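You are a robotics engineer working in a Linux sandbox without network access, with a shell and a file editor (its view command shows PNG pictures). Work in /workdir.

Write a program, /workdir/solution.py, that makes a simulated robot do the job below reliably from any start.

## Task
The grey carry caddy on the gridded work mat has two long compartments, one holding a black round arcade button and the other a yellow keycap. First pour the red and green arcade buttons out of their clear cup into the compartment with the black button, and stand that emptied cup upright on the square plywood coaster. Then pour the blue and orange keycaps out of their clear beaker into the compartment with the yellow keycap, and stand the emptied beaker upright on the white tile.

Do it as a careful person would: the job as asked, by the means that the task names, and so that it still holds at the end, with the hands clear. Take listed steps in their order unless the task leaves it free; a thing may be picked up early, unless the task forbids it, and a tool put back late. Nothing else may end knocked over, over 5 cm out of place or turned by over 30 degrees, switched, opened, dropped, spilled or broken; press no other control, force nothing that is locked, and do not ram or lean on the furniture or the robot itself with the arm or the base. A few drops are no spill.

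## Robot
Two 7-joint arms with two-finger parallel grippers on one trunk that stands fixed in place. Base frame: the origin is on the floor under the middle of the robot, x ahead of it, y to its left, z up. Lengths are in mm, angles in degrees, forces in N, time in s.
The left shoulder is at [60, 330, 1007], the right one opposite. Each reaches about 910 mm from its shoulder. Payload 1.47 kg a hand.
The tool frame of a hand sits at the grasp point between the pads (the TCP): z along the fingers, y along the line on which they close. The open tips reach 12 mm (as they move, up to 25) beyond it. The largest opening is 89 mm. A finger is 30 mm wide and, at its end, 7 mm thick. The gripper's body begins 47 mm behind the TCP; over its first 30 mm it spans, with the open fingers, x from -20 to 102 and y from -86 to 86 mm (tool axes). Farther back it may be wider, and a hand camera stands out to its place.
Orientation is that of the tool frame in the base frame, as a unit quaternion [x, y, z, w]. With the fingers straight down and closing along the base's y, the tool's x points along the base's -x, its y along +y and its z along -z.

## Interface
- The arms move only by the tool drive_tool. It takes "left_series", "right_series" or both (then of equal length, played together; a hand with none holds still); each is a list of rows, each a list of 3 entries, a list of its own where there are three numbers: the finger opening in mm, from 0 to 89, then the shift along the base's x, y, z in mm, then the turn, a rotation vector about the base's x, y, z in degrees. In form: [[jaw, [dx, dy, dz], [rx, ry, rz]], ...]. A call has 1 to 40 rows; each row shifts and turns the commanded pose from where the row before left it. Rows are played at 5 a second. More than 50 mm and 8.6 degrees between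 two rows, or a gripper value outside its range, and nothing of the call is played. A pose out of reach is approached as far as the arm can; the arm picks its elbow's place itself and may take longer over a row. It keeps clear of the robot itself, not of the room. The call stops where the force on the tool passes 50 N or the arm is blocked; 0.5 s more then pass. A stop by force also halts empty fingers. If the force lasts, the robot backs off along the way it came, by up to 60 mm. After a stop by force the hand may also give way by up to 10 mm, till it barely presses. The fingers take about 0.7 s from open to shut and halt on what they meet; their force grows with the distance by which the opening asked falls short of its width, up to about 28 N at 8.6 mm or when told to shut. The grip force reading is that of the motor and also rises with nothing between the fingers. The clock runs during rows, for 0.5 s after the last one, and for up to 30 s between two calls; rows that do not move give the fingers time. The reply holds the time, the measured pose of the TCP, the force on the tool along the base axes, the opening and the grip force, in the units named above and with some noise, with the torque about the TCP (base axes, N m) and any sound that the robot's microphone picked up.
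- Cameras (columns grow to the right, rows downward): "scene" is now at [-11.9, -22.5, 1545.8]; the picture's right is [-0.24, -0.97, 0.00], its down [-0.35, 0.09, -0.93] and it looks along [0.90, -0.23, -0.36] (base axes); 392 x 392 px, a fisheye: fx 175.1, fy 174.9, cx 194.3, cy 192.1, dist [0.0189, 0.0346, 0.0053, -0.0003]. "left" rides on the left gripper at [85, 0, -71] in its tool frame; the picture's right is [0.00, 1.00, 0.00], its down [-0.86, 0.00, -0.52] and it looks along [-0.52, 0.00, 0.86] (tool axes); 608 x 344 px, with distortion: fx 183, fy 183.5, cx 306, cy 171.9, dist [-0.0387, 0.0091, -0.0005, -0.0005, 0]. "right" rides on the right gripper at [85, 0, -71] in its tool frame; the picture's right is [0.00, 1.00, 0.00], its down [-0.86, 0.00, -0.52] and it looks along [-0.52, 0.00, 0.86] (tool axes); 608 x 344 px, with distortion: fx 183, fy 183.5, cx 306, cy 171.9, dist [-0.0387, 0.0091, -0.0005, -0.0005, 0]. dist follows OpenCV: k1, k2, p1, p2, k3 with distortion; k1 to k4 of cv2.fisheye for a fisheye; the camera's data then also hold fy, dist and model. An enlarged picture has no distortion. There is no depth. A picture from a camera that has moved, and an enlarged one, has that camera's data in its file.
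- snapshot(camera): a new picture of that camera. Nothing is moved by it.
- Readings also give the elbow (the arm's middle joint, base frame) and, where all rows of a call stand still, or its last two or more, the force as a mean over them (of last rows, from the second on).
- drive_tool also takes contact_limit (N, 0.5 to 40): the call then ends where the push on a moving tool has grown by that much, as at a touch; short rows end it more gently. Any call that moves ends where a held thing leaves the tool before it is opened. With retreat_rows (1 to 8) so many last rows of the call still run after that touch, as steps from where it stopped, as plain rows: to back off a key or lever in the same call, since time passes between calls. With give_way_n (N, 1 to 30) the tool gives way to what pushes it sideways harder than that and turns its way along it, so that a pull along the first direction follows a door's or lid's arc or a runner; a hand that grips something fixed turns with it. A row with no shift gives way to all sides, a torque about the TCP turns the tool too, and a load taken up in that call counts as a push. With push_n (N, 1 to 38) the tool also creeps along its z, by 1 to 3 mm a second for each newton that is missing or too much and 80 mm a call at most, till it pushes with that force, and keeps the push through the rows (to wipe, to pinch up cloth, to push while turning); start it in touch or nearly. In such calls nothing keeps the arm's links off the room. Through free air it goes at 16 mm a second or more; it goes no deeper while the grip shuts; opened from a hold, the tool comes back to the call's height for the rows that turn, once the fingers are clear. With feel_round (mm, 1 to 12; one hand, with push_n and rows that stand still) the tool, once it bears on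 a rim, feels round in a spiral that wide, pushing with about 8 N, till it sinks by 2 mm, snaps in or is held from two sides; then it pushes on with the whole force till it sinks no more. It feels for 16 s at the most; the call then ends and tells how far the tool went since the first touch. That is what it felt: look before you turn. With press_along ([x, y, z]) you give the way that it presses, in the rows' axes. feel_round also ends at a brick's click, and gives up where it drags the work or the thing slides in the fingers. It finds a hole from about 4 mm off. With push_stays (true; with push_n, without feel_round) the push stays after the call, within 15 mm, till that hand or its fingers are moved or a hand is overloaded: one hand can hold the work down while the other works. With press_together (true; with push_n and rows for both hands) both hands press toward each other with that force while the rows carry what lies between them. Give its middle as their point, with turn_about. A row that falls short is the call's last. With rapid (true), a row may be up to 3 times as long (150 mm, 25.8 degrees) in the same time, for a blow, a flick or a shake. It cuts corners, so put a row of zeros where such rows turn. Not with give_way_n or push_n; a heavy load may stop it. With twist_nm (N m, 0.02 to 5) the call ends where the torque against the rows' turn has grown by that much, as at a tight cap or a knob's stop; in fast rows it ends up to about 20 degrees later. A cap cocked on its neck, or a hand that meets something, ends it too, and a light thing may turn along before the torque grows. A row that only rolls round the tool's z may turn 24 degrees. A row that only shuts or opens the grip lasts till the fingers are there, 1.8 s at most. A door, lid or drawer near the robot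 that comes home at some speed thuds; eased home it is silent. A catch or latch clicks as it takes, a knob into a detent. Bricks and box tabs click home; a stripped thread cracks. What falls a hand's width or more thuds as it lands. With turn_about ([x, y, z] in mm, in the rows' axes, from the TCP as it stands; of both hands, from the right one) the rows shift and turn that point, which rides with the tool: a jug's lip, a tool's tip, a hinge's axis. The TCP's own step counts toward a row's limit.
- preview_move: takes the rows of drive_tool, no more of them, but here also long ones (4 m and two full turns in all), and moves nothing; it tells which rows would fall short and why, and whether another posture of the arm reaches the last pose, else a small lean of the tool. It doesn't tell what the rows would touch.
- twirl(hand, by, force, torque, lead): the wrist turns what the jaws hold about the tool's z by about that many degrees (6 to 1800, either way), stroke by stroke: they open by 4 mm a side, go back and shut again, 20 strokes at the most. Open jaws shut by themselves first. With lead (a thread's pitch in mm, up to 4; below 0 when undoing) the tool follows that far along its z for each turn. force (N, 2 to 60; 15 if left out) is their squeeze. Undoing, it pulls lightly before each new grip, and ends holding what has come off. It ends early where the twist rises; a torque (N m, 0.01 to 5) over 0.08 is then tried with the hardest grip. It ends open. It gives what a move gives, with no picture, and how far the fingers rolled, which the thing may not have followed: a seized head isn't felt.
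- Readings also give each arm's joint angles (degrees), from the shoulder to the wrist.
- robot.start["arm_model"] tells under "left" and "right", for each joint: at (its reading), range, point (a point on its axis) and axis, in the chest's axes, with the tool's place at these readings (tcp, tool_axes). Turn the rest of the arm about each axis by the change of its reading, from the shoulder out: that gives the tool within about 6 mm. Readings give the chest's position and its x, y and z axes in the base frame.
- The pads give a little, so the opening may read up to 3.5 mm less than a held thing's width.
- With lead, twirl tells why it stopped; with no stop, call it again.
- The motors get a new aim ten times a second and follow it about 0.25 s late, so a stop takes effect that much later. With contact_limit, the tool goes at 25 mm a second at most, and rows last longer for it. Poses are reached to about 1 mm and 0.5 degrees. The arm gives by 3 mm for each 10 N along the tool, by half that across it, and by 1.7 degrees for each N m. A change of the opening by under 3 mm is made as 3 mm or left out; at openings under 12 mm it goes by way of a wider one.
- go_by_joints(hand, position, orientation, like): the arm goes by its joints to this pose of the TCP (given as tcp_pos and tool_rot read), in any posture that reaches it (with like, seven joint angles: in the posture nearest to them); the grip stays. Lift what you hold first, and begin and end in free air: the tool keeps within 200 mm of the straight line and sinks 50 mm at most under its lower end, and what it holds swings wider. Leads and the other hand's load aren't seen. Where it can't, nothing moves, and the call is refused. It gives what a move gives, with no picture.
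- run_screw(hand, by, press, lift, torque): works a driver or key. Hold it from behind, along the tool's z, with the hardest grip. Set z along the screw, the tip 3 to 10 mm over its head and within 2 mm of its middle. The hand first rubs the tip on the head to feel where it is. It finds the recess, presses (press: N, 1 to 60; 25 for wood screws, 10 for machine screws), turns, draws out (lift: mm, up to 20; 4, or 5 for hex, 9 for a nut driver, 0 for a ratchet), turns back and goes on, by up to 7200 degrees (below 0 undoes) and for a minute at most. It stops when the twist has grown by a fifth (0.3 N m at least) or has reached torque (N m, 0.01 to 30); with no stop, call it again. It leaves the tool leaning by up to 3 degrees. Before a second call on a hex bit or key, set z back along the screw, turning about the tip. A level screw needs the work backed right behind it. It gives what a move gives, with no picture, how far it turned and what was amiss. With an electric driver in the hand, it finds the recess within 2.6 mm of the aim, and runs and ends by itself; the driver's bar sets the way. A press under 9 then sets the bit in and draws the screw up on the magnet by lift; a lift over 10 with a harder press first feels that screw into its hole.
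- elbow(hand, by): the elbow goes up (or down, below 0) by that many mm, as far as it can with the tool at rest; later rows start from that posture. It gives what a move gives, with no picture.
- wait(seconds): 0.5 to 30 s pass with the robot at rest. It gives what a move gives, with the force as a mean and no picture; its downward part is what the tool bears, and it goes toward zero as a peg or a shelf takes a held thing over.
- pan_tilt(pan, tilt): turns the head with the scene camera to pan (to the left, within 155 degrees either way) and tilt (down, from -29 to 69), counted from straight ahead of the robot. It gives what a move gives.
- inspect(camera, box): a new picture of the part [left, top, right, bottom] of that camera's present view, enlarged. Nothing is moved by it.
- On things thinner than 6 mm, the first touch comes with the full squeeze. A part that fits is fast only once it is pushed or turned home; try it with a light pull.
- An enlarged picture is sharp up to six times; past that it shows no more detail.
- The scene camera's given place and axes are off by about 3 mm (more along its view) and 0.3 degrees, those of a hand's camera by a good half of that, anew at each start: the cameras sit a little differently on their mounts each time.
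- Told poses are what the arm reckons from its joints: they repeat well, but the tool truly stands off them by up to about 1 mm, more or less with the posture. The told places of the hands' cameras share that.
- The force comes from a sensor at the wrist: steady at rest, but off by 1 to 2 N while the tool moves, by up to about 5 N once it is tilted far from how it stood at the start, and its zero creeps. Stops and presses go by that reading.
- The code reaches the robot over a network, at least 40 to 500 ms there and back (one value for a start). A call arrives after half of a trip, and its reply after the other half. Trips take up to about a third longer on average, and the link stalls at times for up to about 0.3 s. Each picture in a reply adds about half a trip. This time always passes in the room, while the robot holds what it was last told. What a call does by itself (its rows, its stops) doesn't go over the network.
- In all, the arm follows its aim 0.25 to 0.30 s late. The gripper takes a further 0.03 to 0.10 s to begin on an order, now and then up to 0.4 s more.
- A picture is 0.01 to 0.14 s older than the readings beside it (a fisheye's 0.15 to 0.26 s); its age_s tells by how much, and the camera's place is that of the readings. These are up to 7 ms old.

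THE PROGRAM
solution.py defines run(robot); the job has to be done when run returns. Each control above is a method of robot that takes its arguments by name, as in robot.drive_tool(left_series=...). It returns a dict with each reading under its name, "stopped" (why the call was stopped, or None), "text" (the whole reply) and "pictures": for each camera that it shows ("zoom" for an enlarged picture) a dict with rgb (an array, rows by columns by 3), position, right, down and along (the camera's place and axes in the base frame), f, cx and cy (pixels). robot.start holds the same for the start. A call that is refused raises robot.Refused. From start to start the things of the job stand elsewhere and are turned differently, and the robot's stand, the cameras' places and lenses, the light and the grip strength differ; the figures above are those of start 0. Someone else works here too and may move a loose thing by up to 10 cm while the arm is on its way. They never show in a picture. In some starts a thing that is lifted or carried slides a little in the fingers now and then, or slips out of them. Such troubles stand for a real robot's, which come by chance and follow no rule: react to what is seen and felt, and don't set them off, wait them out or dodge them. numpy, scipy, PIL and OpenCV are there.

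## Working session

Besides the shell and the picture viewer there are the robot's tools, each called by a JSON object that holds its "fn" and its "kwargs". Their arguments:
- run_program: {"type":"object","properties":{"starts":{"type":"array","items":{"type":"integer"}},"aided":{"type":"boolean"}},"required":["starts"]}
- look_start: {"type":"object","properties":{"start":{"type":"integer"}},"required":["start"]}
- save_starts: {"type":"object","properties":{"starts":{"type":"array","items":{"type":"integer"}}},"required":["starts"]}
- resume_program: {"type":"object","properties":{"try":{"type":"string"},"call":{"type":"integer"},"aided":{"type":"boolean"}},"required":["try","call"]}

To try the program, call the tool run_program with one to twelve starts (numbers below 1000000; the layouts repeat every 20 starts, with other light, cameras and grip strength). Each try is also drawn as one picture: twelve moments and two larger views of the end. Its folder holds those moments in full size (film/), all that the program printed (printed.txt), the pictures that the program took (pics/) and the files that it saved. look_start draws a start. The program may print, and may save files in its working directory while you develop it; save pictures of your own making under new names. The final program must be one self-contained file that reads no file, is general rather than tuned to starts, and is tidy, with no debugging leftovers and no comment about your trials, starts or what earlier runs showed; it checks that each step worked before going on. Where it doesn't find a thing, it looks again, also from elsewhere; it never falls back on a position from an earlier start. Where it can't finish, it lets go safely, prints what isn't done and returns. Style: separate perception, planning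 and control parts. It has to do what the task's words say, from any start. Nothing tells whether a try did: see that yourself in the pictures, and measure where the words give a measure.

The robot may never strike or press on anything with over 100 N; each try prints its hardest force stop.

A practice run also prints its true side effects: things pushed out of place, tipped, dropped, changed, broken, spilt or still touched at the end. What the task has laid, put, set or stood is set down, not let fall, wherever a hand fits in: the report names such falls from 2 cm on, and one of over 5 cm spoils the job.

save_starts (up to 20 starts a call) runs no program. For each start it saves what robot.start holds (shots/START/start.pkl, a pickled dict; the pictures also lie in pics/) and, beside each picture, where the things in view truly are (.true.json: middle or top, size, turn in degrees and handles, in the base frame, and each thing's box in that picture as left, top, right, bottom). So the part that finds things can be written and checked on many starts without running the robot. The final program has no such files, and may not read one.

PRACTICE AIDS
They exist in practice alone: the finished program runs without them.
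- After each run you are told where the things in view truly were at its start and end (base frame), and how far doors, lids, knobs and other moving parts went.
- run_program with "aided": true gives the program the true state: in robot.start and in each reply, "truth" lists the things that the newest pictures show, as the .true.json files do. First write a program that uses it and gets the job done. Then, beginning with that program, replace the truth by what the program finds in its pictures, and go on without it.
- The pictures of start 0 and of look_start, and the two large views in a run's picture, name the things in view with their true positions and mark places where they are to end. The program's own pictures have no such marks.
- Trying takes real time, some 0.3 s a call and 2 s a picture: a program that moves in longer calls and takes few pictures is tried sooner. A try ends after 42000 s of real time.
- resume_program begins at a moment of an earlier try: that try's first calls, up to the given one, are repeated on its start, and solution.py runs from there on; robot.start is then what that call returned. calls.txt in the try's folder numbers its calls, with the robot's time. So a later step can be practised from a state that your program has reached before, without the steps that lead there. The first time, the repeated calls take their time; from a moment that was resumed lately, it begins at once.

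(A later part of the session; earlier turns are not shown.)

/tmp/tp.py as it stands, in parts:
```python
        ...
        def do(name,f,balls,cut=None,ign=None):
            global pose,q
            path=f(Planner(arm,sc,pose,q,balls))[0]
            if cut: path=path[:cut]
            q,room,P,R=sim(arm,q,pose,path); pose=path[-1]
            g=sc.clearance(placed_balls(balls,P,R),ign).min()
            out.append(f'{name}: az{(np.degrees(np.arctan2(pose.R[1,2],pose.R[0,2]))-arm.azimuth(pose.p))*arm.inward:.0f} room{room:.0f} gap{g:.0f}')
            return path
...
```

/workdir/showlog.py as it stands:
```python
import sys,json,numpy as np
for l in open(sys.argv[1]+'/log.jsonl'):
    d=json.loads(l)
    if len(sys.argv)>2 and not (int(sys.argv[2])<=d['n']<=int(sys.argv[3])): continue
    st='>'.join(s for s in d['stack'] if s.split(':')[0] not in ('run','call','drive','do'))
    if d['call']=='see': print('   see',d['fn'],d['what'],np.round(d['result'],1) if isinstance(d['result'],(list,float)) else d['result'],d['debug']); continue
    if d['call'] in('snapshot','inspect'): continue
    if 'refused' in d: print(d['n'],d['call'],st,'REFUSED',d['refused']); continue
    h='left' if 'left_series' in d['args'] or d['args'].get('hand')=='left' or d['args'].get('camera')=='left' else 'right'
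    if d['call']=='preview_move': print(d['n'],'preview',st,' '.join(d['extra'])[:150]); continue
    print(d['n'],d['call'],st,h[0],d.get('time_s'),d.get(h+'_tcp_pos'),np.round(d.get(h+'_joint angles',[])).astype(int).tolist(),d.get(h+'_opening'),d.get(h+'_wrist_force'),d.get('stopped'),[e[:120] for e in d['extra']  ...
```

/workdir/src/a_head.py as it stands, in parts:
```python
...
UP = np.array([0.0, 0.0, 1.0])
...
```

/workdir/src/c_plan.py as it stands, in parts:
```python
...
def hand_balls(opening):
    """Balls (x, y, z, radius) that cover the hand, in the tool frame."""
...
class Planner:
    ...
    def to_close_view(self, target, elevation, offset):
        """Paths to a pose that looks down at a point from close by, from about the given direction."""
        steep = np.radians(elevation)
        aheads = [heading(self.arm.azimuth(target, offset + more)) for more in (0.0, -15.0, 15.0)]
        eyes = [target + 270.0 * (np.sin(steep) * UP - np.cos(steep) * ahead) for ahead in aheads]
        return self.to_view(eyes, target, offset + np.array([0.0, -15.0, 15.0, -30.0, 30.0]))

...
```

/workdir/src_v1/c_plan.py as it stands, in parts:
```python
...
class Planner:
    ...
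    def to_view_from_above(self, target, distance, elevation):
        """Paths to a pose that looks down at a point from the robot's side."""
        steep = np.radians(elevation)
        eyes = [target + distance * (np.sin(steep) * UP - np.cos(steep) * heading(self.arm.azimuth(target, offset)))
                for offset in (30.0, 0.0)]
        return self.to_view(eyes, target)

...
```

```bash
cd /workdir && cat src/z_dev.py src/fault_a.py src/fault_b.py src/fault_c.py; cat /tmp/tp.py; cat sl.sh; cat margins.py; ls runs | tail -60
```

```text
# ---- development wrapper
import json, sys, traceback
TRUTH = {}
class Recorder:
    def __init__(s, robot):
        s.r, s.start, s.Refused, s.n = robot, robot.start, robot.Refused, 0
        s.log = open('log.jsonl', 'w'); s.note(robot.start)
    def note(s, rep):
        for t in rep.get('truth') or []:
            if t['name'] == 'caddy':
                both = sorted([u for u in rep['truth'] if u['name'] == 'caddy'], key=lambda u: u['top'][1])
                if len(both) == 2: TRUTH['caddy'] = dict(enumerate(both))
            else: TRUTH[t['name']] = t
    def __getattr__(s, name):
        def call(**kw):
            s.n += 1
            stack = [f'{f.name}:{f.lineno}' for f in traceback.extract_stack()[:-2] if f.filename == __file__ or 'solution' in f.filename]
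            try: rep = getattr(s.r, name)(**kw)
            except s.Refused as e:
                s.log.write(json.dumps(dict(n=s.n, call=name, stack=stack, refused=str(e))) + '\n'); s.log.flush(); raise
            s.note(rep)
            d = {k: v for k, v in rep.items() if k not in ('pictures', 'text')}
            d['extra'] = [l for l in rep['text'].split('\n') if not l.startswith(('left_', 'right_', 'chest', 'head', 'time_s', 'stopped')) and 'joints allow' not in l]
            d.update(n=s.n, call=name, stack=stack, args={k: (len(v) if 'series' in k else v) for k, v in kw.items()}, cams=list(rep.get('pictures') or {}))
            s.log.write(json.dumps(d, default=lambda o: np.asarray(o).tolist()) + '\n'); s.log.flush()
            return rep
        return call
DEBUG = {}
def _traced(name):
    f = globals()[name]
    def g(*a, **k):
        DEBUG.clear(); r = f(*a, **k)
        v = r.p if isinstance(r, Pose) else np.r_[r.centre, r.yaw] if isinstance(r, Caddy) else r
        what = [getattr(x, 'name', x) for x in a if isinstance(x, (Vessel, Pad, str, int))]
        REC.log.write(json.dumps(dict(n=REC.n, call='see', fn=name, what=what, result=v, debug=DEBUG, stack=[], args={}), default=lambda o: np.asarray(o).tolist()) + '\n')
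        return r
    globals()[name] = g
for _n in ('find_table', 'find_caddy', 'find_pad', 'find_filled', 'find_standing', 'find_hold', 'holds_pieces', 'find_black_side', 'piece_evidence'): _traced(_n)
_run = run
def run(robot):
    global REC
    REC = Recorder(robot)
    try: _run(REC)
    finally: REC.log.close()

# ---- injected faults: beliefs are off by 10 cm
import zlib
RNG = None
def _off(size=100.0):
    a = RNG.uniform(0, 360); return size * heading(a)
_survey, _bring = Job.survey, Job.bring_over
def survey(self):
    global RNG
    RNG = np.random.default_rng(zlib.crc32(self.link.robot.start['pictures']['scene']['rgb'].tobytes()))
    _survey(self)
    for d in (self.scene.vessels, self.scene.pads):
        for k in d:
            while True:
                o = _off()
                if Caddy.beyond_rim(self.scene.caddy.to_own(d[k] + o)) > 70: break
            d[k] = d[k] + o; print('FAULT', k.name, o.round())
    self.faulted = set()
def bring_over(self, hand, task, tilt):
    if task not in self.faulted:
        self.faulted.add(task); o = _off(); c = self.scene.caddy
        if c.distance(hand.pose.p) - np.linalg.norm(o) < 60 and o[1] * (hand.pose.p[1] - c.centre[1]) > 0: o[1] *= -1
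        self.scene.caddy = Caddy(c.centre + o, c.yaw + RNG.uniform(-10, 10)); print('FAULT caddy', o.round())
    return _bring(self, hand, task, tilt)
Job.survey, Job.bring_over = survey, bring_over

# ---- injected faults: drops, sticking pieces, a pad that is gone
import zlib
STATE = {}
_survey, _vwl, _holds, _fpad = Job.survey, Hand.view_with_load, holds_pieces, find_pad
def survey(self):
    _survey(self); STATE.update(job=self, mode=int(self.scene.caddy.centre[0] > 720), looks={}, sticks=0)
    print('FAULT mode', STATE['mode'])
def drop(hand):
    print('FAULT drop', hand.vessel.name, 'from', hand.load.p.round())
    hand.link.call('drive_tool', **{f'{hand.side}_series': [[89., [0.] * 3, [0.] * 3]] * 3 + [[hand.jaw, [0.] * 3, [0.] * 3]] * 0})
def view_with_load(self):
    view = _vwl(self)
    if any(f.name == 'hover_over' for f in traceback.extract_stack()):
        n = STATE['looks'][self.vessel] = STATE['looks'].get(self.vessel, 0) + 1
        if (STATE['mode'], self.vessel.name, n) in ((0, 'cup', 2), (0, 'beaker', 1), (1, 'cup', 1)):
            drop(self); self.jaw = OPEN
    return view
def holds_pieces(view, vessel, load):
    if STATE['mode'] == 0 and STATE['sticks'] % 3 < 2:
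        STATE['sticks'] += 1; return True
    STATE['sticks'] += 1
    return _holds(view, vessel, load)
def find_pad(views, pad, *a, **k):
    return None if STATE.get('mode') == 1 and pad == TILE else _fpad(views, pad, *a, **k)
Job.survey, Hand.view_with_load = survey, view_with_load

# ---- data collection: drop the emptied vessels on the way to their pads, and look at them
import zlib
def collect(robot):
    job = Job(robot); job.survey(); rng = np.random.default_rng(zlib.crc32(robot.start['pictures']['scene']['rgb'].tobytes()))
    for task in TASKS:
        hand = job.hand_for(job.scene.vessels[task.vessel])
        job.pick_up(hand, task); job.pour(hand, task)
        path = hand.reachable(hand.planner(job.scene).to_set_down(hand.hold, job.scene.pads[task.pad]))
        rows = hand.rows(path[:-2], 30., 6.); side = job.scene.compartments[task.marker]
        pos = hand.pose.p + np.cumsum([r[1] for r in rows], axis=0)
        ok = np.flatnonzero(Caddy.beyond_rim(job.scene.caddy.to_own(pos)) > 60)
        k = ok[int(rng.uniform(0, 0.6) * len(ok))]
        rows = [[r[0] if i < k else task.vessel.width + 3., r[1], r[2]] for i, r in enumerate(rows[:k + 3])]
        job.link.call('drive_tool', **{f'{hand.side}_series': rows}); hand.vessel = None
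        hand.let_go(); job.park(hand); job.overview(VANTAGES[0])
        t = TRUTH['empty measuring cup' if task.vessel == CUP else 'lab beaker']
        print('FAULT drop', task.vessel.name, pos[k].round(), '->', t['centre'], t.get('size'))
        if t['centre'][2] > 800:
            list(job.close_views(hand, np.array([*(t['centre'][:2] + rng.normal(0, 12, 2)), job.scene.table + 35.])))
        job.park(hand)
_run = collect
import sys,pickle,json,time
exec(open('/workdir/src/a_head.py').read()+open('/workdir/src/c_plan.py').read())
np.set_printoptions(precision=0, suppress=True, linewidth=200)
def sim(arm,q,pose,path):
    P,R=fine_steps([[pose]+path]); q=np.radians(q)[None]; tr=[]
    for k in range(P.shape[1]):
        q,e,_=arm.toward(q,P[:,k],R[:,k]); tr.append(q[0])
    tr=np.array(tr); room=np.degrees(np.minimum(tr-arm.low,arm.high-tr)).min()
    return np.degrees(q[0]),room,P[0],R[0]
for s in range(0,20):
    st=pickle.load(open(f'/workdir/shots/{s}/start.pkl','rb'))
    T={}
    for c in('left','right','scene'):
        for t in json.load(open(f'/workdir/shots/{s}/pics/000_{c}.true.json'))['things']: T.setdefault(t['name'],[]).append(t)
    sc=Scene(); sc.table=813.; ys=sorted({t['top'][1] for t in T['caddy']})
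    sc.caddy=Caddy([T['caddy'][0]['top'][0],np.mean(ys),813],0)
    sc.vessels={CUP:np.r_[T['empty measuring cup'][0]['centre'][:2],813],BEAKER:np.r_[T['lab beaker'][0]['centre'][:2],813]}
    pads={CUP:np.r_[T['plywood coaster'][0]['centre'][:2],818],BEAKER:np.r_[T['transfer tile'][0]['centre'][:2],820]}
    for h,v,side in (('right',CUP,-1),('left',BEAKER,1)):
        t0=time.time(); arm=Arm(st,h); pose=lookout_pose(arm); q=arm.easy_posture(pose); out=[]
        def do(name,f,balls,cut=None,ign=None):
            global pose,q
            path=f(Planner(arm,sc,pose,q,balls))[0]
            if cut: path=path[:cut]
            q,room,P,R=sim(arm,q,pose,path); pose=path[-1]
            g=sc.clearance(placed_balls(balls,P,R),ign).min()
            out.append(f'{name}: az{(np.degrees(np.arctan2(pose.R[1,2],pose.R[0,2]))-arm.azimuth(pose.p))*arm.inward:.0f} room{room:.0f} gap{g:.0f}')
            return path
        if len(sys.argv)>2: do("v",lambda p:p.to_view_from_above(sc.vessels[v],290,55),hand_balls(89))
        do('g',lambda p:p.to_grasp(v),hand_balls(89),ign=v)
        del sc.vessels[v]; hold=usual_hold(v); B=load_balls(v,hold)
        path=do('p',lambda p:p.to_pour(v,hold,side,int(sys.argv[1])),B)
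        lips=[(pp.p+(hold.p+vessel_rings(v,32,(1,))@hold.R.T)@pp.R.T)[:,2].min()-931 for pp in path[2:]]
        ax=pose.R@hold.R[:,2]
        out.append(f'lip{np.array(lips)} x{sc.caddy.to_own(pose.p)[0]:.0f} sw{np.degrees(np.arctan2(ax[1]*side,-ax[0])):.0f} q{q[4:6]}')
        back=path[2:-1][::-1]; q,_,_,_=sim(arm,q,pose,back); pose=back[-1]
        do('s',lambda p:p.to_set_down(hold,pads[v]),B)
        sc.vessels[v]=pads[v]
        path=[backed_off(pose,STAND_OFF)]; q,_,_,_=sim(arm,q,pose,path); pose=path[-1]
        do('cv',lambda p:p.to_compartment_view(side,-120.),hand_balls(89))
        for nm,f in (("cv2",lambda p:p.to_compartment_view(side,-10.)),("va",lambda p:p.to_view_from_above(pads[v],290,55)),("vb",lambda p:p.to_view_from_above(pads[v],330,80))):
            pose=lookout_pose(arm); q=arm.easy_posture(pose); do(nm,f,hand_balls(89))
        print(s,h[0],*out,f'{time.time()-t0:.1f}s')
#!/bin/bash
python3 showlog.py $@ | grep -v "preview\|pan_tilt" | sed -E 's/(advance|collect):[0-9]+>//; s/>move:[0-9]+//; s/:[0-9]+//g; s/<genexpr>>//; s/\[-?[0-9]+(, -?[0-9]+){6}\]//; s/drive_tool //; s/; the commanded pose is now the measured one//; s/ None \[\]//' | cut -c1-200
import sys,json,numpy as np
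for r in sys.argv[1:]:
    L=[json.loads(l) for l in open(r+'/log.jsonl')]; S=[d for d in L if d['call']=='see']
    def f(fn): return [d for d in S if d['fn']==fn or fn=='find_vessel' and d['fn'] in ('find_filled','find_standing')]
    r2=lambda v: round(float(v),2)
    o=[r[5:].ljust(12),'T',f('find_table')[0]['result'],'cad',r2(min(d['debug']['score'] for d in f('find_caddy'))),
       'side',[d['debug']['score'] for d in f('find_black_side')],
       'pad',[max(d['debug']['score']) if d['result'] else -max(d['debug']['score']) for d in f('find_pad')],
       'ves',[d['debug']['score'][1] if d['result'] else -d['debug']['score'][1] for d in f('find_vessel')],
       'ev',min(d['debug']['score'][0] for d in f('find_vessel')),
       'hold',min(d['debug']['score'] for d in f('find_hold')),int(max(np.abs(d['debug']['change']).max() for d in f('find_hold'))),
       'left',max(max(d['debug']['share']) for d in f('holds_pieces')),
       'pcs',[r2(d['result']) for d in f('piece_evidence') if d['what'][1] not in('black','yellow')]]
    print(*[str(x).replace(', ',' ').replace('0.','.') for x in o])
002_start1
003_start12
004_start12
005_start0
005_start1
005_start2
005_start3
005_start4
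005_start5
006_start6
007_start7
008_start10
008_start11
008_start13
008_start14
008_start15
008_start16
008_start17
008_start18
008_start19
008_start20
008_start8
008_start9
009_start21
009_start22
010_start23
010_start24
010_start25
010_start26
010_start27
010_start28
010_start29
010_start30
010_start31
010_start32
010_start33
010_start42
011_start34
011_start35
011_start36
011_start37
012_start43
012_start47
012_start49
012_start53
013_start40
013_start44
013_start45
013_start48
013_start50
013_start52
```

```bash
cd /workdir && python3 - <<'E'
s=open('/tmp/tp.py').read()
s=s.replace('''        if len(sys.argv)>2: do("v",lambda p:p.to_view_from_above(sc.vessels[v],290,55),hand_balls(89))\n''','')
s=s.replace('''("va",lambda p:p.to_view_from_above(pads[v],290,55)),("vb",lambda p:p.to_view_from_above(pads[v],330,80)))''','''*[(f"c{k}",lambda p,c=c:p.to_close_view(pads[v]+35*UP,*c)) for k,c in enumerate(((55.0, 15.0), (80.0, 15.0), (50.0, -35.0), (50.0, 65.0)))])''')
open('/tmp/tp.py','w').write(s)
E
timeout 550 python3 /tmp/tp.py 125 | cut -c1-330
```

```text
0 r g: az30 room30 gap94 p: az26 room47 gap18 lip[110.  95.  50.  40.  35.  30.  25.] x-75 sw10 q[128.  41.] s: az30 room57 gap20 cv: az-6 room46 gap55 cv2: az7 room34 gap49 c0: az-1 room26 gap112 c1: az-107 room29 gap114 c2: az-38 room-29 gap112 c3: az86 room32 gap112 1.0s
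0 l g: az30 room30 gap78 p: az1 room39 gap16 lip[120. 105.  60.  35.  25.  20.  15.] x-40 sw0 q[  3. -50.] s: az30 room40 gap21 cv: az-10 room62 gap54 cv2: az7 room25 gap54 c0: az-1 room25 gap105 c1: az-103 room17 gap105 c2: az-37 room-29 gap105 c3: az70 room32 gap105 1.0s
1 r g: az40 room31 gap97 p: az14 room22 gap17 lip[110.  95.  50.  35.  25.  20.  15.] x-41 sw10 q[153.  49.] s: az30 room47 gap20 cv: az-20 room33 gap55 cv2: az-11 room34 gap80 c0: az-1 room26 gap112 c1: az-108 room30 gap114 c2: az-39 room-28 gap112 c3: az86 room33 gap112 1.0s
1 l g: az40 room31 gap84 p: az14 room21 gap16 lip[120. 105. 115.  75.  35.  30.  25.] x-39 sw10 q[154.  54.] s: az30 room33 gap22 cv: az-24 room23 gap53 cv2: az-10 room33 gap83 c0: az17 room20 gap105 c1: az-108 room29 gap106 c2: az-40 room-21 gap105 c3: az97 room31 gap107 1.0s
2 r g: az40 room31 gap92 p: az28 room45 gap17 lip[110.  95.  50.  35.  25.  20.  15.] x-41 sw10 q[130.  56.] s: az30 room50 gap20 cv: az-12 room33 gap55 cv2: az-12 room34 gap78 c0: az-1 room24 gap112 c1: az-133 room22 gap115 c2: az-38 room-30 gap112 c3: az86 room31 gap112 1.1s
2 l g: az30 room30 gap85 p: az-13 room24 gap16 lip[120. 105.  60.  35.  25.  20.  15.] x-40 sw0 q[ 26. -53.] s: az30 room25 gap21 cv: az-17 room40 gap58 cv2: az-9 room33 gap53 c0: az17 room21 gap105 c1: az-108 room25 gap106 c2: az-38 room-21 gap105 c3: az86 room31 gap105 1.1s
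3 r g: az40 room31 gap102 p: az16 room24 gap18 lip[110.  95.  50.  40.  35.  30.  25.] x-40 sw10 q[151.  51.] s: az40 room37 gap20 cv: az-12 room32 gap53 cv2: az-11 room34 gap82 c0: az17 room22 gap114 c1: az-108 room28 gap114 c2: az-39 room-20 gap112 c3: az97 room31 gap112 1.0s
3 l g: az40 room31 gap79 p: az14 room19 gap17 lip[120. 105.  60.  45.  35.  30.  30.] x-39 sw-0 q[156.  54.] s: az30 room48 gap21 cv: az-19 room36 gap55 cv2: az-11 room34 gap80 c0: az-1 room26 gap105 c1: az-108 room30 gap106 c2: az-39 room-28 gap105 c3: az86 room33 gap105 1.1s
4 r g: az40 room31 gap103 p: az14 room22 gap18 lip[110.  95.  50.  40.  35.  30.  25.] x-40 sw10 q[153.  49.] s: az30 room53 gap20 cv: az-23 room41 gap53 cv2: az-10 room33 gap83 c0: az-1 room27 gap112 c1: az-108 room29 gap114 c2: az-38 room-28 gap112 c3: az86 room32 gap112 1.0s
4 l g: az40 room31 gap78 p: az16 room23 gap17 lip[120. 105.  60.  45.  35.  30.  30.] x-39 sw-0 q[152.  55.] s: az30 room59 gap21 cv: az-18 room44 gap56 cv2: az-11 room34 gap79 c0: az-1 room26 gap105 c1: az-107 room30 gap106 c2: az-38 room-29 gap105 c3: az71 room33 gap105 1.1s
5 r g: az40 room32 gap100 p: az17 room25 gap18 lip[110.  95.  50.  40.  35.  30.  25.] x-40 sw10 q[150.  60.] s: az40 room22 gap20 cv: az-23 room19 gap55 cv2: az-11 room34 gap82 c0: az17 room25 gap114 c1: az-134 room19 gap115 c2: az-41 room-12 gap112 c3: az99 room32 gap112 1.0s
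5 l g: az40 room32 gap82 p: az17 room25 gap16 lip[120. 105. 115.  75.  35.  30.  25.] x-39 sw10 q[150.  60.] s: az30 room32 gap22 cv: az-23 room22 gap55 cv2: az-11 room34 gap82 c0: az17 room20 gap105 c1: az-108 room29 gap106 c2: az-40 room-22 gap105 c3: az97 room31 gap107 1.0s
6 r g: az40 room32 gap100 p: az17 room25 gap18 lip[110.  95.  50.  40.  35.  30.  25.] x-40 sw10 q[150.  60.] s: az40 room20 gap20 cv: az-12 room17 gap54 cv2: az-11 room34 gap82 c0: az17 room23 gap114 c1: az-134 room19 gap115 c2: az-41 room-14 gap112 c3: az99 room32 gap112 1.0s
6 l g: az40 room32 gap82 p: az17 room25 gap16 lip[120. 105. 115.  75.  35.  30.  25.] x-39 sw10 q[150.  60.] s: az40 room23 gap22 cv: az-23 room20 gap56 cv2: az-11 room34 gap82 c0: az17 room26 gap105 c1: az-134 room20 gap104 c2: az-41 room-11 gap105 c3: az99 room32 gap107 0.9s
7 r g: az40 room31 gap95 p: az22 room35 gap17 lip[110.  95.  50.  35.  25.  20.  15.] x-41 sw10 q[140.  52.] s: az30 room68 gap20 cv: az-15 room49 gap57 cv2: az-12 room34 gap79 c0: az-1 room26 gap112 c1: az-104 room30 gap114 c2: az-38 room-29 gap112 c3: az71 room33 gap113 1.0s
7 l g: az40 room31 gap88 p: az-9 room32 gap16 lip[120. 105.  60.  35.  25.  20.  15.] x-40 sw0 q[ 16. -63.] s: az30 room35 gap21 cv: az-15 room32 gap55 cv2: az-10 room33 gap84 c0: az17 room23 gap105 c1: az-108 room27 gap106 c2: az-39 room-18 gap105 c3: az87 room32 gap105 1.0s
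8 r g: az40 room31 gap102 p: az16 room24 gap18 lip[110.  95.  50.  40.  35.  30.  25.] x-40 sw10 q[151.  50.] s: az30 room43 gap20 cv: az-13 room33 gap57 cv2: az-11 room34 gap82 c0: az17 room22 gap114 c1: az-108 room27 gap94 c2: az-39 room-20 gap92 c3: az87 room32 gap112 1.0s
8 l g: az40 room31 gap79 p: az14 room20 gap17 lip[120. 105.  60.  45.  35.  30.  30.] x-39 sw-0 q[155.  54.] s: az30 room41 gap21 cv: az-19 room30 gap54 cv2: az-11 room34 gap80 c0: az-1 room26 gap105 c1: az-133 room19 gap106 c2: az-39 room-27 gap105 c3: az87 room33 gap105 1.0s
9 r g: az40 room31 gap99 p: az20 room31 gap18 lip[110.  95.  50.  40.  35.  30.  25.] x-75 sw10 q[144.  52.] s: az30 room44 gap20 cv: az-20 room33 gap53 cv2: az6 room34 gap87 c0: az17 room19 gap114 c1: az-108 room29 gap114 c2: az-39 room-26 gap112 c3: az87 room32 gap112 1.0s
9 l g: az30 room30 gap77 p: az21 room32 gap16 lip[120. 105. 115.  75.  35.  30.  25.] x-74 sw10 q[143.  52.] s: az60 room54 gap22 cv: az-9 room56 gap56 cv2: az6 room34 gap87 c0: az17 room20 gap105 c1: az-108 room28 gap106 c2: az-39 room-23 gap105 c3: az87 room32 gap105 1.0s
10 r g: az40 room31 gap97 p: az17 room27 gap17 lip[110.  95.  50.  35.  25.  20.  15.] x-41 sw10 q[148.  48.] s: az30 room36 gap20 cv: az-18 room25 gap53 cv2: az-11 room34 gap80 c0: az-1 room26 gap112 c1: az-108 room29 gap114 c2: az-39 room-25 gap112 c3: az87 room33 gap112 1.0s
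10 l g: az40 room31 gap85 p: az-3 room32 gap16 lip[120. 105.  60.  35.  25.  20.  15.] x-5 sw0 q[  6. -63.] s: az30 room42 gap21 cv: az-23 room32 gap53 cv2: az-10 room33 gap83 c0: az17 room19 gap105 c1: az-108 room29 gap106 c2: az-39 room-24 gap105 c3: az87 room32 gap105 1.0s
11 r g: az30 room31 gap81 p: az27 room44 gap17 lip[110.  95.  50.  35.  25.  20.  15.] x-76 sw10 q[131.  54.] s: az30 room56 gap20 cv: az-12 room43 gap55 cv2: az-12 room34 gap78 c0: az-1 room25 gap112 c1: az-107 room30 gap114 c2: az-38 room-30 gap112 c3: az86 room32 gap112 1.0s
11 l g: az30 room30 gap84 p: az-10 room25 gap16 lip[120. 105.  60.  35.  25.  20.  15.] x-40 sw0 q[ 22. -48.] s: az30 room25 gap21 cv: az-25 room57 gap53 cv2: az-9 room28 gap50 c0: az-1 room24 gap105 c1: az-104 room26 gap105 c2: az-38 room-30 gap105 c3: az71 room32 gap105 1.0s
12 r g: az40 room31 gap97 p: az15 room24 gap17 lip[110.  95.  50.  35.  25.  20.  15.] x-41 sw10 q[151.  47.] s: az30 room68 gap20 cv: az-19 room50 gap56 cv2: az-11 room34 gap80 c0: az-1 room25 gap112 c1: az-104 room29 gap114 c2: az-38 room-29 gap112 c3: az71 room33 gap113 1.0s
12 l g: az40 room31 gap84 p: az16 room24 gap16 lip[120. 105. 115.  75.  35.  30.  25.] x-39 sw10 q[151.  50.] s: az30 room57 gap22 cv: az-23 room52 gap55 cv2: az-11 room34 gap82 c0: az-1 room25 gap105 c1: az-107 room29 gap106 c2: az-38 room-30 gap105 c3: az71 room33 gap105 1.0s
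13 r g: az40 room31 gap99 p: az21 room35 gap18 lip[110.  95.  50.  40.  35.  30.  25.] x-40 sw10 q[140.  48.] s: az30 room43 gap20 cv: az-20 room32 gap52 cv2: az6 room34 gap87 c0: az-1 room27 gap112 c1: az-108 room29 gap114 c2: az-39 room-26 gap112 c3: az87 room33 gap112 1.1s
13 l g: az30 room30 gap77 p: az20 room31 gap16 lip[120. 105. 115.  75.  35.  30.  25.] x-74 sw10 q[144.  53.] s: az30 room63 gap22 cv: az-20 room58 gap56 cv2: az6 room34 gap87 c0: az-1 room25 gap105 c1: az-118 room30 gap106 c2: az-37 room-28 gap105 c3: az70 room33 gap105 1.0s
14 r g: az40 room31 gap93 p: az27 room44 gap17 lip[110.  95.  50.  35.  25.  20.  15.] x-41 sw10 q[131.  56.] s: az50 room44 gap20 cv: az-12 room41 gap54 cv2: az-12 room34 gap78 c0: az-1 room26 gap112 c1: az-108 room29 gap111 c2: az-39 room-26 gap92 c3: az87 room33 gap112 1.0s
14 l g: az40 room31 gap91 p: az-12 room24 gap16 lip[120. 105.  60.  35.  25.  20.  15.] x-40 sw0 q[ 26. -54.] s: az40 room25 gap20 cv: az-17 room44 gap54 cv2: az-9 room33 gap52 c0: az17 room21 gap105 c1: az-108 room27 gap106 c2: az-39 room-22 gap105 c3: az86 room31 gap105 1.0s
15 r g: az40 room32 gap97 p: az13 room20 gap17 lip[110.  95.  50.  35.  25.  20.  15.] x-41 sw10 q[155.  50.] s: az30 room54 gap20 cv: az-21 room38 gap56 cv2: az-11 room34 gap80 c0: az-1 room26 gap112 c1: az-107 room30 gap114 c2: az-38 room-29 gap112 c3: az86 room32 gap112 1.0s
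15 l g: az40 room31 gap85 p: az13 room18 gap16 lip[120. 105. 115.  75.  35.  30.  25.] x-39 sw10 q[157.  56.] s: az40 room22 gap22 cv: az-25 room20 gap55 cv2: az-10 room33 gap83 c0: az17 room26 gap105 c1: az-134 room20 gap106 c2: az-41 room-10 gap105 c3: az99 room32 gap107 1.0s
16 r g: az40 room31 gap96 p: az18 room29 gap17 lip[110.  95.  50.  35.  25.  20.  15.] x-41 sw10 q[146.  49.] s: az40 room35 gap20 cv: az-17 room30 gap56 cv2: az-11 room34 gap79 c0: az17 room21 gap114 c1: az-108 room29 gap96 c2: az-40 room-20 gap91 c3: az97 room31 gap112 1.0s
16 l g: az40 room31 gap86 p: az-4 room33 gap16 lip[120. 105.  60.  35.  25.  20.  15.] x-5 sw0 q[  9. -62.] s: az30 room37 gap21 cv: az-14 room29 gap56 cv2: az-10 room33 gap83 c0: az17 room23 gap105 c1: az-108 room28 gap106 c2: az-39 room-18 gap105 c3: az97 room31 gap107 0.9s
17 r g: az40 room31 gap94 p: az23 room38 gap17 lip[110.  95.  50.  35.  25.  20.  15.] x-41 sw10 q[137.  53.] s: az40 room40 gap20 cv: az-15 room33 gap55 cv2: az-12 room34 gap79 c0: az17 room18 gap114 c1: az-108 room29 gap114 c2: az-39 room-25 gap97 c3: az87 room33 gap112 1.0s
17 l g: az40 room31 gap89 p: az-10 room30 gap16 lip[120. 105.  60.  35.  25.  20.  15.] x-40 sw0 q[ 19. -61.] s: az30 room32 gap21 cv: az-15 room31 gap54 cv2: az-10 room33 gap85 c0: az17 room23 gap105 c1: az-108 room27 gap106 c2: az-39 room-18 gap105 c3: az97 room31 gap107 1.0s
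18 r g: az40 room31 gap105 p: az-5 room34 gap16 lip[110.  95.  50.  35.  25.  20.  15.] x-6 sw0 q[ 11. -61.] s: az30 room33 gap19 cv: az-14 room24 gap53 cv2: az-10 room33 gap84 c0: az17 room23 gap114 c1: az-108 room28 gap114 c2: az-40 room-17 gap112 c3: az97 room31 gap112 1.0s
18 l g: az40 room31 gap76 p: az18 room27 gap17 lip[120. 105.  60.  45.  35.  30.  30.] x-39 sw-0 q[148.  57.] s: az30 room66 gap21 cv: az-17 room51 gap58 cv2: az-12 room34 gap79 c0: az-1 room26 gap105 c1: az-104 room12 gap105 c2: az-38 room-28 gap105 c3: az71 room33 gap105 1.0s
19 r g: az40 room31 gap95 p: az20 room33 gap17 lip[110.  95.  50.  35.  25.  20.  15.] x-41 sw10 q[142.  54.] s: az40 room45 gap20 cv: az-17 room32 gap54 cv2: az-12 room34 gap79 c0: az-1 room24 gap112 c1: az-133 room20 gap115 c2: az-39 room-29 gap112 c3: az87 room32 gap112 1.1s
19 l g: az40 room31 gap88 p: az-9 room29 gap16 lip[120. 105.  60.  35.  25.  20.  15.] x-5 sw0 q[ 16. -66.] s: az30 room35 gap21 cv: az-26 room27 gap53 cv2: az-10 room33 gap85 c0: az17 room22 gap105 c1: az-108 room28 gap106 c2: az-39 room-20 gap105 c3: az97 room31 gap107 1.0s
```

{"fn": "run_program", "kwargs": {"starts": [45,52,53], "aided": true}}

```text
start 45: the program ran to its end; ended at 168 s after 99 calls; force stops 0; side effects: none; picture: runs/014_start45/film.png
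truly, at the start (base frame, mm): empty measuring cup middle [575.0, -280.0, 856.0], turned -90.0 degrees; caddy top [620.0, -59.0, 817.0], turned 0.0 degrees; arcade button middle [575.0, -267.0, 827.0], turned -90.0 degrees; arcade button middle [575.0, -293.0, 827.0], turned -90.0 degrees; plywood coaster middle [450.0, -276.0, 815.0], turned -75.0 degrees; lab beaker middle [588.0, 260.0, 860.0], turned 0.0 degrees; caddy top [620.0, 58.0, 817.0], turned 0.0 degrees; transfer tile middle [518.0, 381.0, 816.0], turned -120.0 degrees
truly, at the end (base frame, mm): empty measuring cup middle [452.0, -278.0, 861.0], turned -75.0 degrees; caddy top [620.0, -59.0, 817.0], turned 0.0 degrees; arcade button middle [501.0, -51.0, 827.0], turned -100.0 degrees; arcade button middle [555.0, -24.0, 827.0], turned -5.0 degrees; plywood coaster middle [450.0, -276.0, 815.0], turned -75.0 degrees; lab beaker middle [521.0, 378.0, 867.0], turned 21.0 degrees; caddy top [620.0, 58.0, 817.0], turned 0.0 degrees; keycap middle [489.0, 44.0, 826.0], turned -61.0 degrees; keycap middle [496.0, 63.0, 822.0], turned -154.0 degrees; transfer tile middle [518.0, 381.0, 816.0], turned -120.0 degrees
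truly, parts that move: wide cabinet first drawer slides from 0 (shut) to 317 (open) mm: 0 at the start, 0 to 0 on the way, 0 at the end; middle cabinet first drawer slides from 0 (shut) to 383 (open) mm: 0 at the start, 0 to 0 on the way, 0 at the end; middle cabinet second drawer slides from 0 (shut) to 383 (open) mm: -0 at the start, -0 to -0 on the way, -0 at the end

start 52: the program ran to its end; ended at 167 s after 99 calls; force stops 0; side effects: none; picture: runs/014_start52/film.png
truly, at the start (base frame, mm): empty measuring cup middle [655.0, -330.0, 856.0], turned -90.0 degrees; caddy top [700.0, -109.0, 817.0], turned 0.0 degrees; arcade button middle [655.0, -317.0, 827.0], turned -90.0 degrees; arcade button middle [655.0, -343.0, 827.0], turned -90.0 degrees; plywood coaster middle [693.0, -452.0, 815.0], turned -32.0 degrees; lab beaker middle [668.0, 210.0, 860.0], turned 0.0 degrees; caddy top [700.0, 8.0, 817.0], turned 0.0 degrees; transfer tile middle [684.0, 343.0, 816.0], turned -34.0 degrees
truly, at the end (base frame, mm): empty measuring cup middle [692.0, -452.0, 861.0], turned -111.0 degrees; caddy top [700.0, -109.0, 817.0], turned 0.0 degrees; arcade button middle [755.0, -132.0, 827.0], turned -100.0 degrees; arcade button middle [609.0, -68.0, 827.0], turned -13.0 degrees; plywood coaster middle [693.0, -452.0, 815.0], turned -32.0 degrees; lab beaker middle [683.0, 346.0, 867.0], turned 16.0 degrees; caddy top [700.0, 8.0, 817.0], turned 0.0 degrees; keycap middle [662.0, -23.0, 826.0], turned 76.0 degrees; keycap middle [563.0, 4.0, 822.0], turned 97.0 degrees; transfer tile middle [684.0, 343.0, 816.0], turned -34.0 degrees
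truly, parts that move: wide cabinet first drawer slides from 0 (shut) to 317 (open) mm: 0 at the start, 0 to 0 on the way, 0 at the end; end cabinet first drawer slides from 0 (shut) to 383 (open) mm: 0 at the start, 0 to 0 on the way, 0 at the end; middle cabinet first drawer slides from 0 (shut) to 383 (open) mm: 0 at the start, 0 to 0 on the way, 0 at the end; middle cabinet second drawer slides from 0 (shut) to 383 (open) mm: -0 at the start, -0 to -0 on the way, -0 at the end

start 53: the program ran to its end; ended at 236 s after 129 calls; force stops 0; side effects: none; picture: runs/014_start53/film.png
truly, at the start (base frame, mm): empty measuring cup middle [697.0, -280.0, 856.0], turned -90.0 degrees; caddy top [742.0, -59.0, 817.0], turned 0.0 degrees; arcade button middle [697.0, -267.0, 827.0], turned -90.0 degrees; arcade button middle [697.0, -293.0, 827.0], turned -90.0 degrees; plywood coaster middle [563.0, -426.0, 815.0], turned 16.0 degrees; lab beaker middle [710.0, 260.0, 860.0], turned 0.0 degrees; caddy top [742.0, 58.0, 817.0], turned 0.0 degrees; transfer tile middle [725.0, 455.0, 816.0], turned 38.0 degrees
truly, at the end (base frame, mm): empty measuring cup middle [563.0, -425.0, 861.0], turned -114.0 degrees; caddy top [742.0, -59.0, 817.0], turned 0.0 degrees; arcade button middle [675.0, -94.0, 827.0], turned -112.0 degrees; plywood coaster middle [563.0, -426.0, 815.0], turned 16.0 degrees; lab beaker middle [722.0, 453.0, 867.0], turned 16.0 degrees; caddy top [742.0, 58.0, 817.0], turned 0.0 degrees; keycap middle [628.0, 40.0, 822.0], turned 136.0 degrees; keycap middle [610.0, 91.0, 822.0], turned 76.0 degrees; transfer tile middle [725.0, 455.0, 816.0], turned 38.0 degrees
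truly, parts that move: wide cabinet first drawer slides from 0 (shut) to 317 (open) mm: 0 at the start, 0 to 0 on the way, 0 at the end; middle cabinet first drawer slides from 0 (shut) to 383 (open) mm: 0 at the start, 0 to 0 on the way, 0 at the end; middle cabinet second drawer slides from 0 (shut) to 383 (open) mm: -0 at the start, -0 to -0 on the way, -0 at the end
Trying again, because the cup is no longer between the fingers.
```

```bash
cd /workdir && python3 margins.py runs/014* && ./sl.sh runs/014_start53 | sed -n 1,130p
```

```text
014_start45  T 815.0 cad .42 side [-1.71] pad [.74 .71 .56 .39 .62 .67 .31] ves [.62 .32 .46 .37 .4 .47 .44 .5 .46 .49 .51] ev 1.0 hold .4 5 left .0 pcs [.37 .46 .74 .94]
014_start52  T 811.0 cad .4 side [-1.59] pad [.72 .69 .62 .38 .41 .65 .55] ves [.59 .41 .5 .48 .37 .4 .46 .5 .49 .55 .49] ev 1.0 hold .39 11 left .0 pcs [.9 .64 .76 .93]
014_start53  T 811.0 cad .34 side [-1.53] pad [.75 .61 .63 .31 .6 .66 .59] ves [.55 .36 .48 .44 .39 .56 .39 .5 .52 .52 .45 .45] ev 1.0 hold .35 8 left .0 pcs [.66 .59 .7 .94]
1 go_by_joints survey>go_by_joints l 6.8 [500.1, 199.9, 1202.2]  88.8 [-0.5, -0.6, 0.2]
3 survey>follow l 9.4 [499.9, 379.5, 1202.0]  88.8 [0.0, -0.6, 0.1]
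5 go_by_joints survey>go_by_joints r 16.7 [500.1, -200.0, 1201.8]  88.8 [0.2, 0.0, -0.1]
7 survey>follow r 19.3 [499.4, -380.5, 1201.8]  88.8 [0.1, 0.3, -0.4]
   see find_table [] 811.0 {}
   see find_caddy [] [744.  -2. 811.   0.] {'score': 0.33576902747154236}
   see find_filled ['cup'] [ 698. -282.  811.] {'score': [1.0, 0.55]}
   see find_pad ['coaster'] [ 562.5 -426.5  816. ] {'score': [0.7, 0.52, 0.15, 0.75, 0.65]}
   see find_filled ['beaker'] [713. 257. 811.] {'score': [1.0, 0.36]}
   see find_pad ['tile'] [728.5 451.  818. ] {'score': [0.61, 0.6, 0.59, 0.18, 0.21]}
   see piece_evidence [1, 'black'] 0.4 {}
   see piece_evidence [1, 'yellow'] 0.9 {}
   see piece_evidence [-1, 'black'] 1.0 {}
   see piece_evidence [-1, 'yellow'] 0.0 {}
   see find_black_side [] -1 {'score': -1.53}
12 pick_up>approach>follow r 31.5 [643.1, -336.8, 950.6]  88.8 [0.1, 0.4, 0.3]
   see find_filled ['cup'] [ 698. -279.  811.] {'score': [1.0, 0.48]}
14 pick_up>approach>feel_way>follow r 34.9 [666.4, -307.8, 913.4]  88.8 [0.0, 0.0, 0.1]
   see find_filled ['cup'] [ 698. -279.  811.] {'score': [1.0, 0.44]}
16 pick_up>approach>feel_way>follow r 38.3 [695.0, -283.0, 875.0]  88.8 [0.5, -0.1, 0.1]
   see find_filled ['cup'] [ 700. -279.  811.] {'score': [1.0, 0.39]}
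18 pick_up>grip>set_jaw r 40.4 [694.9, -283.1, 875.1]  73.6 [0.0, 0.1, 0.9]
19 pick_up>follow r 42.2 [694.9, -283.3, 915.6]  73.6 [0.2, 0.0, -0.5]
   see find_hold ['cup'] [43.4  0.  46.4] {'score': 0.43, 'change': [1.0, 0.0, -2.0, 0.0]}
22 pour>bring_over>carry>follow r 45.4 [710.1, -219.4, 1017.0]  73.6 [-0.1, -0.4, -0.8]
   see find_hold ['cup'] [42.4  0.  45.4] {'score': 0.41, 'change': [0.0, 0.0, -3.0, 0.0]}
   see find_caddy [] [750.  -2. 811.   0.] {'score': 0.41295504570007324}
27 pour>bring_over>carry>follow r 51.1 [744.5, -69.4, 1017.4]  73.6 [0.2, 0.0, -0.3]
   see find_hold ['cup'] [44.2 -1.  43.7] {'score': 0.41, 'change': [1.0, -1.0, -4.0, 1.0]}
   see find_caddy [] [ 7.50e+02 -2.00e+00  8.11e+02  5.00e-01] {'score': 0.38497859239578247}
32 pour>tip>follow r 63.3 [708.5, -76.5, 999.6]  72.8 [0.0, 0.0, 0.0] None ['heard: thud, thud']
33 pour>tip>follow r 64.5 [703.8, -77.8, 998.0]  72.8 [0.0, -0.1, -0.3]
34 wait pour>tip r 66.3 [704.0, -77.8, 998.3]  72.8 [0.5, 0.1, 0.1]
35 pour>tip>follow r 72.8 [745.1, -70.6, 1017.2]  72.8 [0.0, -0.2, -0.3]
   see find_hold ['cup'] [40.5 -1.  44.3] {'score': 0.41, 'change': [-3.0, -1.0, -3.0, 1.5]}
   see holds_pieces ['cup'] False {'share': [0.0, 0.0]}
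38 stand>hover_over>follow r 78.8 [570.4, -400.9, 902.5]  58.0 [0.4, 0.5, -0.2] stopped in row 20 (right hand): the held thing left the tool []
39 recover>withdraw>let_go>set_jaw r 80.6 [570.6, -400.9, 902.5]  88.8 [-0.2, -0.1, 0.0]
40 recover>withdraw>let_go r 83.0 [498.7, -428.5, 974.4]  88.8 [0.2, 0.2, 0.0]
41 recover>withdraw>park r 85.0 [498.8, -429.3, 1141.5]  88.8 [-0.2, -0.2, -0.3]
42 go_by_joints recover>withdraw>park>go_by_joints r 86.8 [499.8, -380.2, 1202.0]  88.8 [-0.2, 0.1, -0.1]
   see find_caddy [] [746.  -2. 811.   0.] {'score': 0.3438340127468109}
48 pick_up>approach_again>close_views>follow r 92.4 [522.9, -406.5, 1026.5]  88.8 [0.2, -0.1, 0.1]
51 pick_up>approach_again>close_views>follow r 95.6 [591.9, -366.5, 1029.7]  88.8 [0.2, -0.1, -0.2]
54 pick_up>approach_again>close_views>follow r 99.8 [522.5, -351.3, 1018.2]  88.8 [-0.1, 0.0, 0.0]
57 pick_up>approach_again>close_views>follow r 105.3 [503.0, -444.3, 1012.4]  88.8 [0.1, 0.3, 0.3]
   see find_standing ['cup'] [ 630.9 -308.2  813. ] {'score': [1.0, 0.56], 'each': [0.5, 0.6000000238418579, 0.5299999713897705, 0.6100000143051147]}
59 pick_up>approach_again>park r 108.0 [501.5, -444.5, 1142.4]  88.8 [-0.2, 0.2, -0.2]
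60 go_by_joints pick_up>approach_again>park>go_by_joints r 110.7 [499.9, -379.9, 1202.5]  88.8 [0.2, 0.2, 0.0]
62 pick_up>approach_again>follow r 114.2 [573.4, -361.7, 951.8]  88.8 [0.4, -0.3, 0.1]
63 pick_up>approach_again>feel_way>follow r 119.2 [627.6, -309.7, 877.2]  88.8 [0.0, 0.2, 0.0]
64 pick_up>grip>set_jaw r 120.8 [627.5, -309.9, 877.7]  74.3 [-0.2, 0.3, 0.9]
65 pick_up>follow r 122.6 [627.4, -310.7, 917.5]  74.3 [0.1, 0.1, -0.4]
   see find_hold ['cup'] [44.4  0.  47.4] {'score': 0.44, 'change': [2.0, 0.0, -1.0, 0.0]}
68 stand>hover_over>follow r 126.9 [560.9, -427.0, 906.3]  72.0 [0.1, 0.2, 0.0]
   see find_hold ['cup'] [36.2 -1.  47.5] {'score': 0.35, 'change': [-8.0, -1.0, 1.0, 2.5]}
   see find_pad ['coaster'] [ 564.  -426.5  816. ] {'score': [0.63]}
70 stand>hover_over>follow r 128.8 [553.6, -429.4, 901.5]  72.0 [0.1, -0.1, -0.2]
71 stand>set_down r 132.3 [554.4, -429.2, 878.0]  72.0 [-0.3, 0.2, 0.5] stopped in row 14 (right hand): the force on the tool changed by as much as was asked; the commanded pose now lies on the row's 
72 stand>set_down>let_go>set_jaw r 133.9 [553.6, -429.0, 877.9]  88.8 [0.0, -0.1, 0.0]
73 stand>set_down>let_go r 136.3 [479.9, -453.7, 948.7]  88.8 [0.0, 0.3, -0.3]
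   see find_pad ['coaster'] [ 562.5 -426.5  816. ] {'score': [0.31]}
   see find_standing ['cup'] [ 566.5 -425.5  816. ] {'score': [1.0, 0.39], 'each': [0.38999998569488525]}
75 park r 139.1 [479.5, -453.9, 1142.1]  88.8 [0.3, 0.1, -0.4]
76 go_by_joints park>go_by_joints r 140.9 [500.1, -380.0, 1202.6]  88.8 [0.0, -0.2, 0.3]
78 missing_pieces>look_into>follow r 147.6 [589.7, -60.2, 1107.4]  88.8 [0.0, 0.1, 0.0]
81 missing_pieces>look_into>park r 149.8 [589.5, -60.8, 1141.4]  88.8 [-0.3, 0.2, -0.3]
82 go_by_joints missing_pieces>look_into>park>go_by_joints r 152.7 [500.0, -380.3, 1202.4]  88.8 [0.3, -0.2, -0.3]
   see piece_evidence [-1, 'red'] 0.7 {}
   see piece_evidence [-1, 'green'] 0.6 {}
84 pick_up>approach>follow l 156.3 [650.0, 303.4, 958.7]  88.8 [-0.6, -0.3, 0.1]
   see find_filled ['beaker'] [711. 258. 811.] {'score': [1.0, 0.5]}
86 pick_up>approach>feel_way>follow l 159.6 [676.1, 283.2, 924.8]  88.8 [-0.5, -0.3, 0.4]
   see find_filled ['beaker'] [712. 257. 811.] {'score': [1.0, 0.52]}
88 pick_up>approach>feel_way>follow l 163.1 [709.3, 258.4, 885.4]  88.8 [-0.5, -0.4, 0.4]
   see find_filled ['beaker'] [713. 256. 811.] {'score': [1.0, 0.52]}
90 pick_up>grip>set_jaw l 165.1 [709.1, 259.5, 885.9]  70.0 [0.2, 0.5, 1.8]
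91 pick_up>follow l 166.9 [708.8, 259.4, 925.5]  70.0 [-0.4, -0.2, -1.0]
   see find_hold ['beaker'] [48.4 -2.  54.6] {'score': 0.56, 'change': [-2.0, -2.0, 0.0, 1.0]}
94 pour>bring_over>carry>follow l 170.1 [730.1, 203.5, 1027.0]  70.0 [-0.1, -0.5, -0.9]
   see find_hold ['beaker'] [49.4 -1.  54.6] {'score': 0.57, 'change': [-1.0, -1.0, 0.0, 1.0]}
   see find_caddy [] [748.  -2. 811.   0.] {'score': 0.4636198878288269}
99 pour>bring_over>carry>follow l 175.6 [777.8, 72.6, 1026.9]  70.0 [-0.1, -0.3, -0.3]
   see find_hold ['beaker'] [47.9 -1.  56.1] {'score': 0.53, 'change': [-2.0, -1.0, 1.0, 0.5]}
   see find_caddy [] [748.  -2. 811.   0.] {'score': 0.4278733432292938}
104 pour>tip>follow l 187.9 [746.8, 71.6, 1001.6]  70.0 [-0.6, -0.3, -0.6] None ['heard: thud, thud']
105 pour>tip>follow l 189.1 [742.1, 72.0, 1000.0]  70.0 [-0.8, -0.3, -0.2]
106 wait pour>tip r 190.8 [499.9, -380.2, 1202.2]  88.8 [0.1, 0.2, 0.3]
107 pour>tip>follow l 197.4 [777.7, 73.5, 1026.6]  70.0 [-0.5, -0.2, -0.7]
   see find_hold ['beaker'] [47.9 -1.  56.1] {'score': 0.52, 'change': [-2.0, -1.0, 1.0, 0.5]}
   see holds_pieces ['beaker'] False {'share': [0.0, 0.0]}
110 stand>hover_over>follow l 203.4 [723.3, 453.2, 917.3]  70.0 [-0.6, -0.6, -0.3]
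   see find_hold ['beaker'] [48.6  0.  57.4] {'score': 0.53, 'change': [0.0, 0.0, 1.0, -1.0]}
   see find_pad ['tile'] [727.5 451.5 818. ] {'score': [0.6]}
112 stand>hover_over>follow l 205.3 [723.1, 453.9, 919.4]  70.0 [-0.6, -0.5, -0.3]
113 stand>set_down l 209.3 [722.9, 453.6, 893.3]  70.0 [-0.3, -0.7, 0.6] stopped in row 16 (left hand): the force on the tool changed by as much as was asked; the commanded pose now lies on the row's 
114 stand>set_down>let_go>set_jaw l 210.8 [722.9, 453.6, 893.3]  88.8 [-0.6, -0.6, 0.5]
115 stand>set_down>let_go l 213.2 [653.2, 478.0, 968.8]  88.8 [-0.5, -0.6, 0.2]
   see find_pad ['tile'] [725. 452. 818.] {'score': [0.66]}
   see find_standing ['beaker'] [728. 451. 816.] {'score': [1.0, 0.45], 'each': [0.44999998807907104]}
117 park l 215.8 [653.7, 479.1, 1142.6]  88.8 [-0.6, -0.4, 0.4]
118 go_by_joints park>go_by_joints l 217.7 [499.9, 379.8, 1201.8]  88.8 [-0.3, -0.6, 0.6]
120 missing_pieces>look_into>follow l 224.4 [592.2, 57.6, 1106.7]  88.8 [-0.7, -0.7, 0.3]
123 missing_pieces>look_into>park l 226.5 [592.5, 57.7, 1141.9]  88.8 [-0.3, -0.3, 0.6]
124 go_by_joints missing_pieces>look_into>park>go_by_joints l 229.3 [499.7, 380.0, 1202.2]  88.8 [-0.3, -0.6, 0.3]
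   see piece_evidence [1, 'blue'] 0.7 {}
   see piece_evidence [1, 'orange'] 0.9 {}
126 confirm_standing>close_views>follow r 232.0 [506.6, -410.8, 1029.6]  88.8 [0.0, -0.2, -0.3]
   see find_pad ['coaster'] [ 564.  -426.5  816. ] {'score': [0.59]}
   see find_standing ['cup'] [ 563.  -425.5  818. ] {'score': [1.0, 0.45], 'each': [0.44999998807907104]}
128 park r 234.2 [506.9, -411.0, 1141.6]  88.8 [0.3, -0.1, -0.5]
129 go_by_joints park>go_by_joints r 235.7 [500.0, -380.6, 1201.6]  88.8 [0.1, 0.1, -0.3]
```

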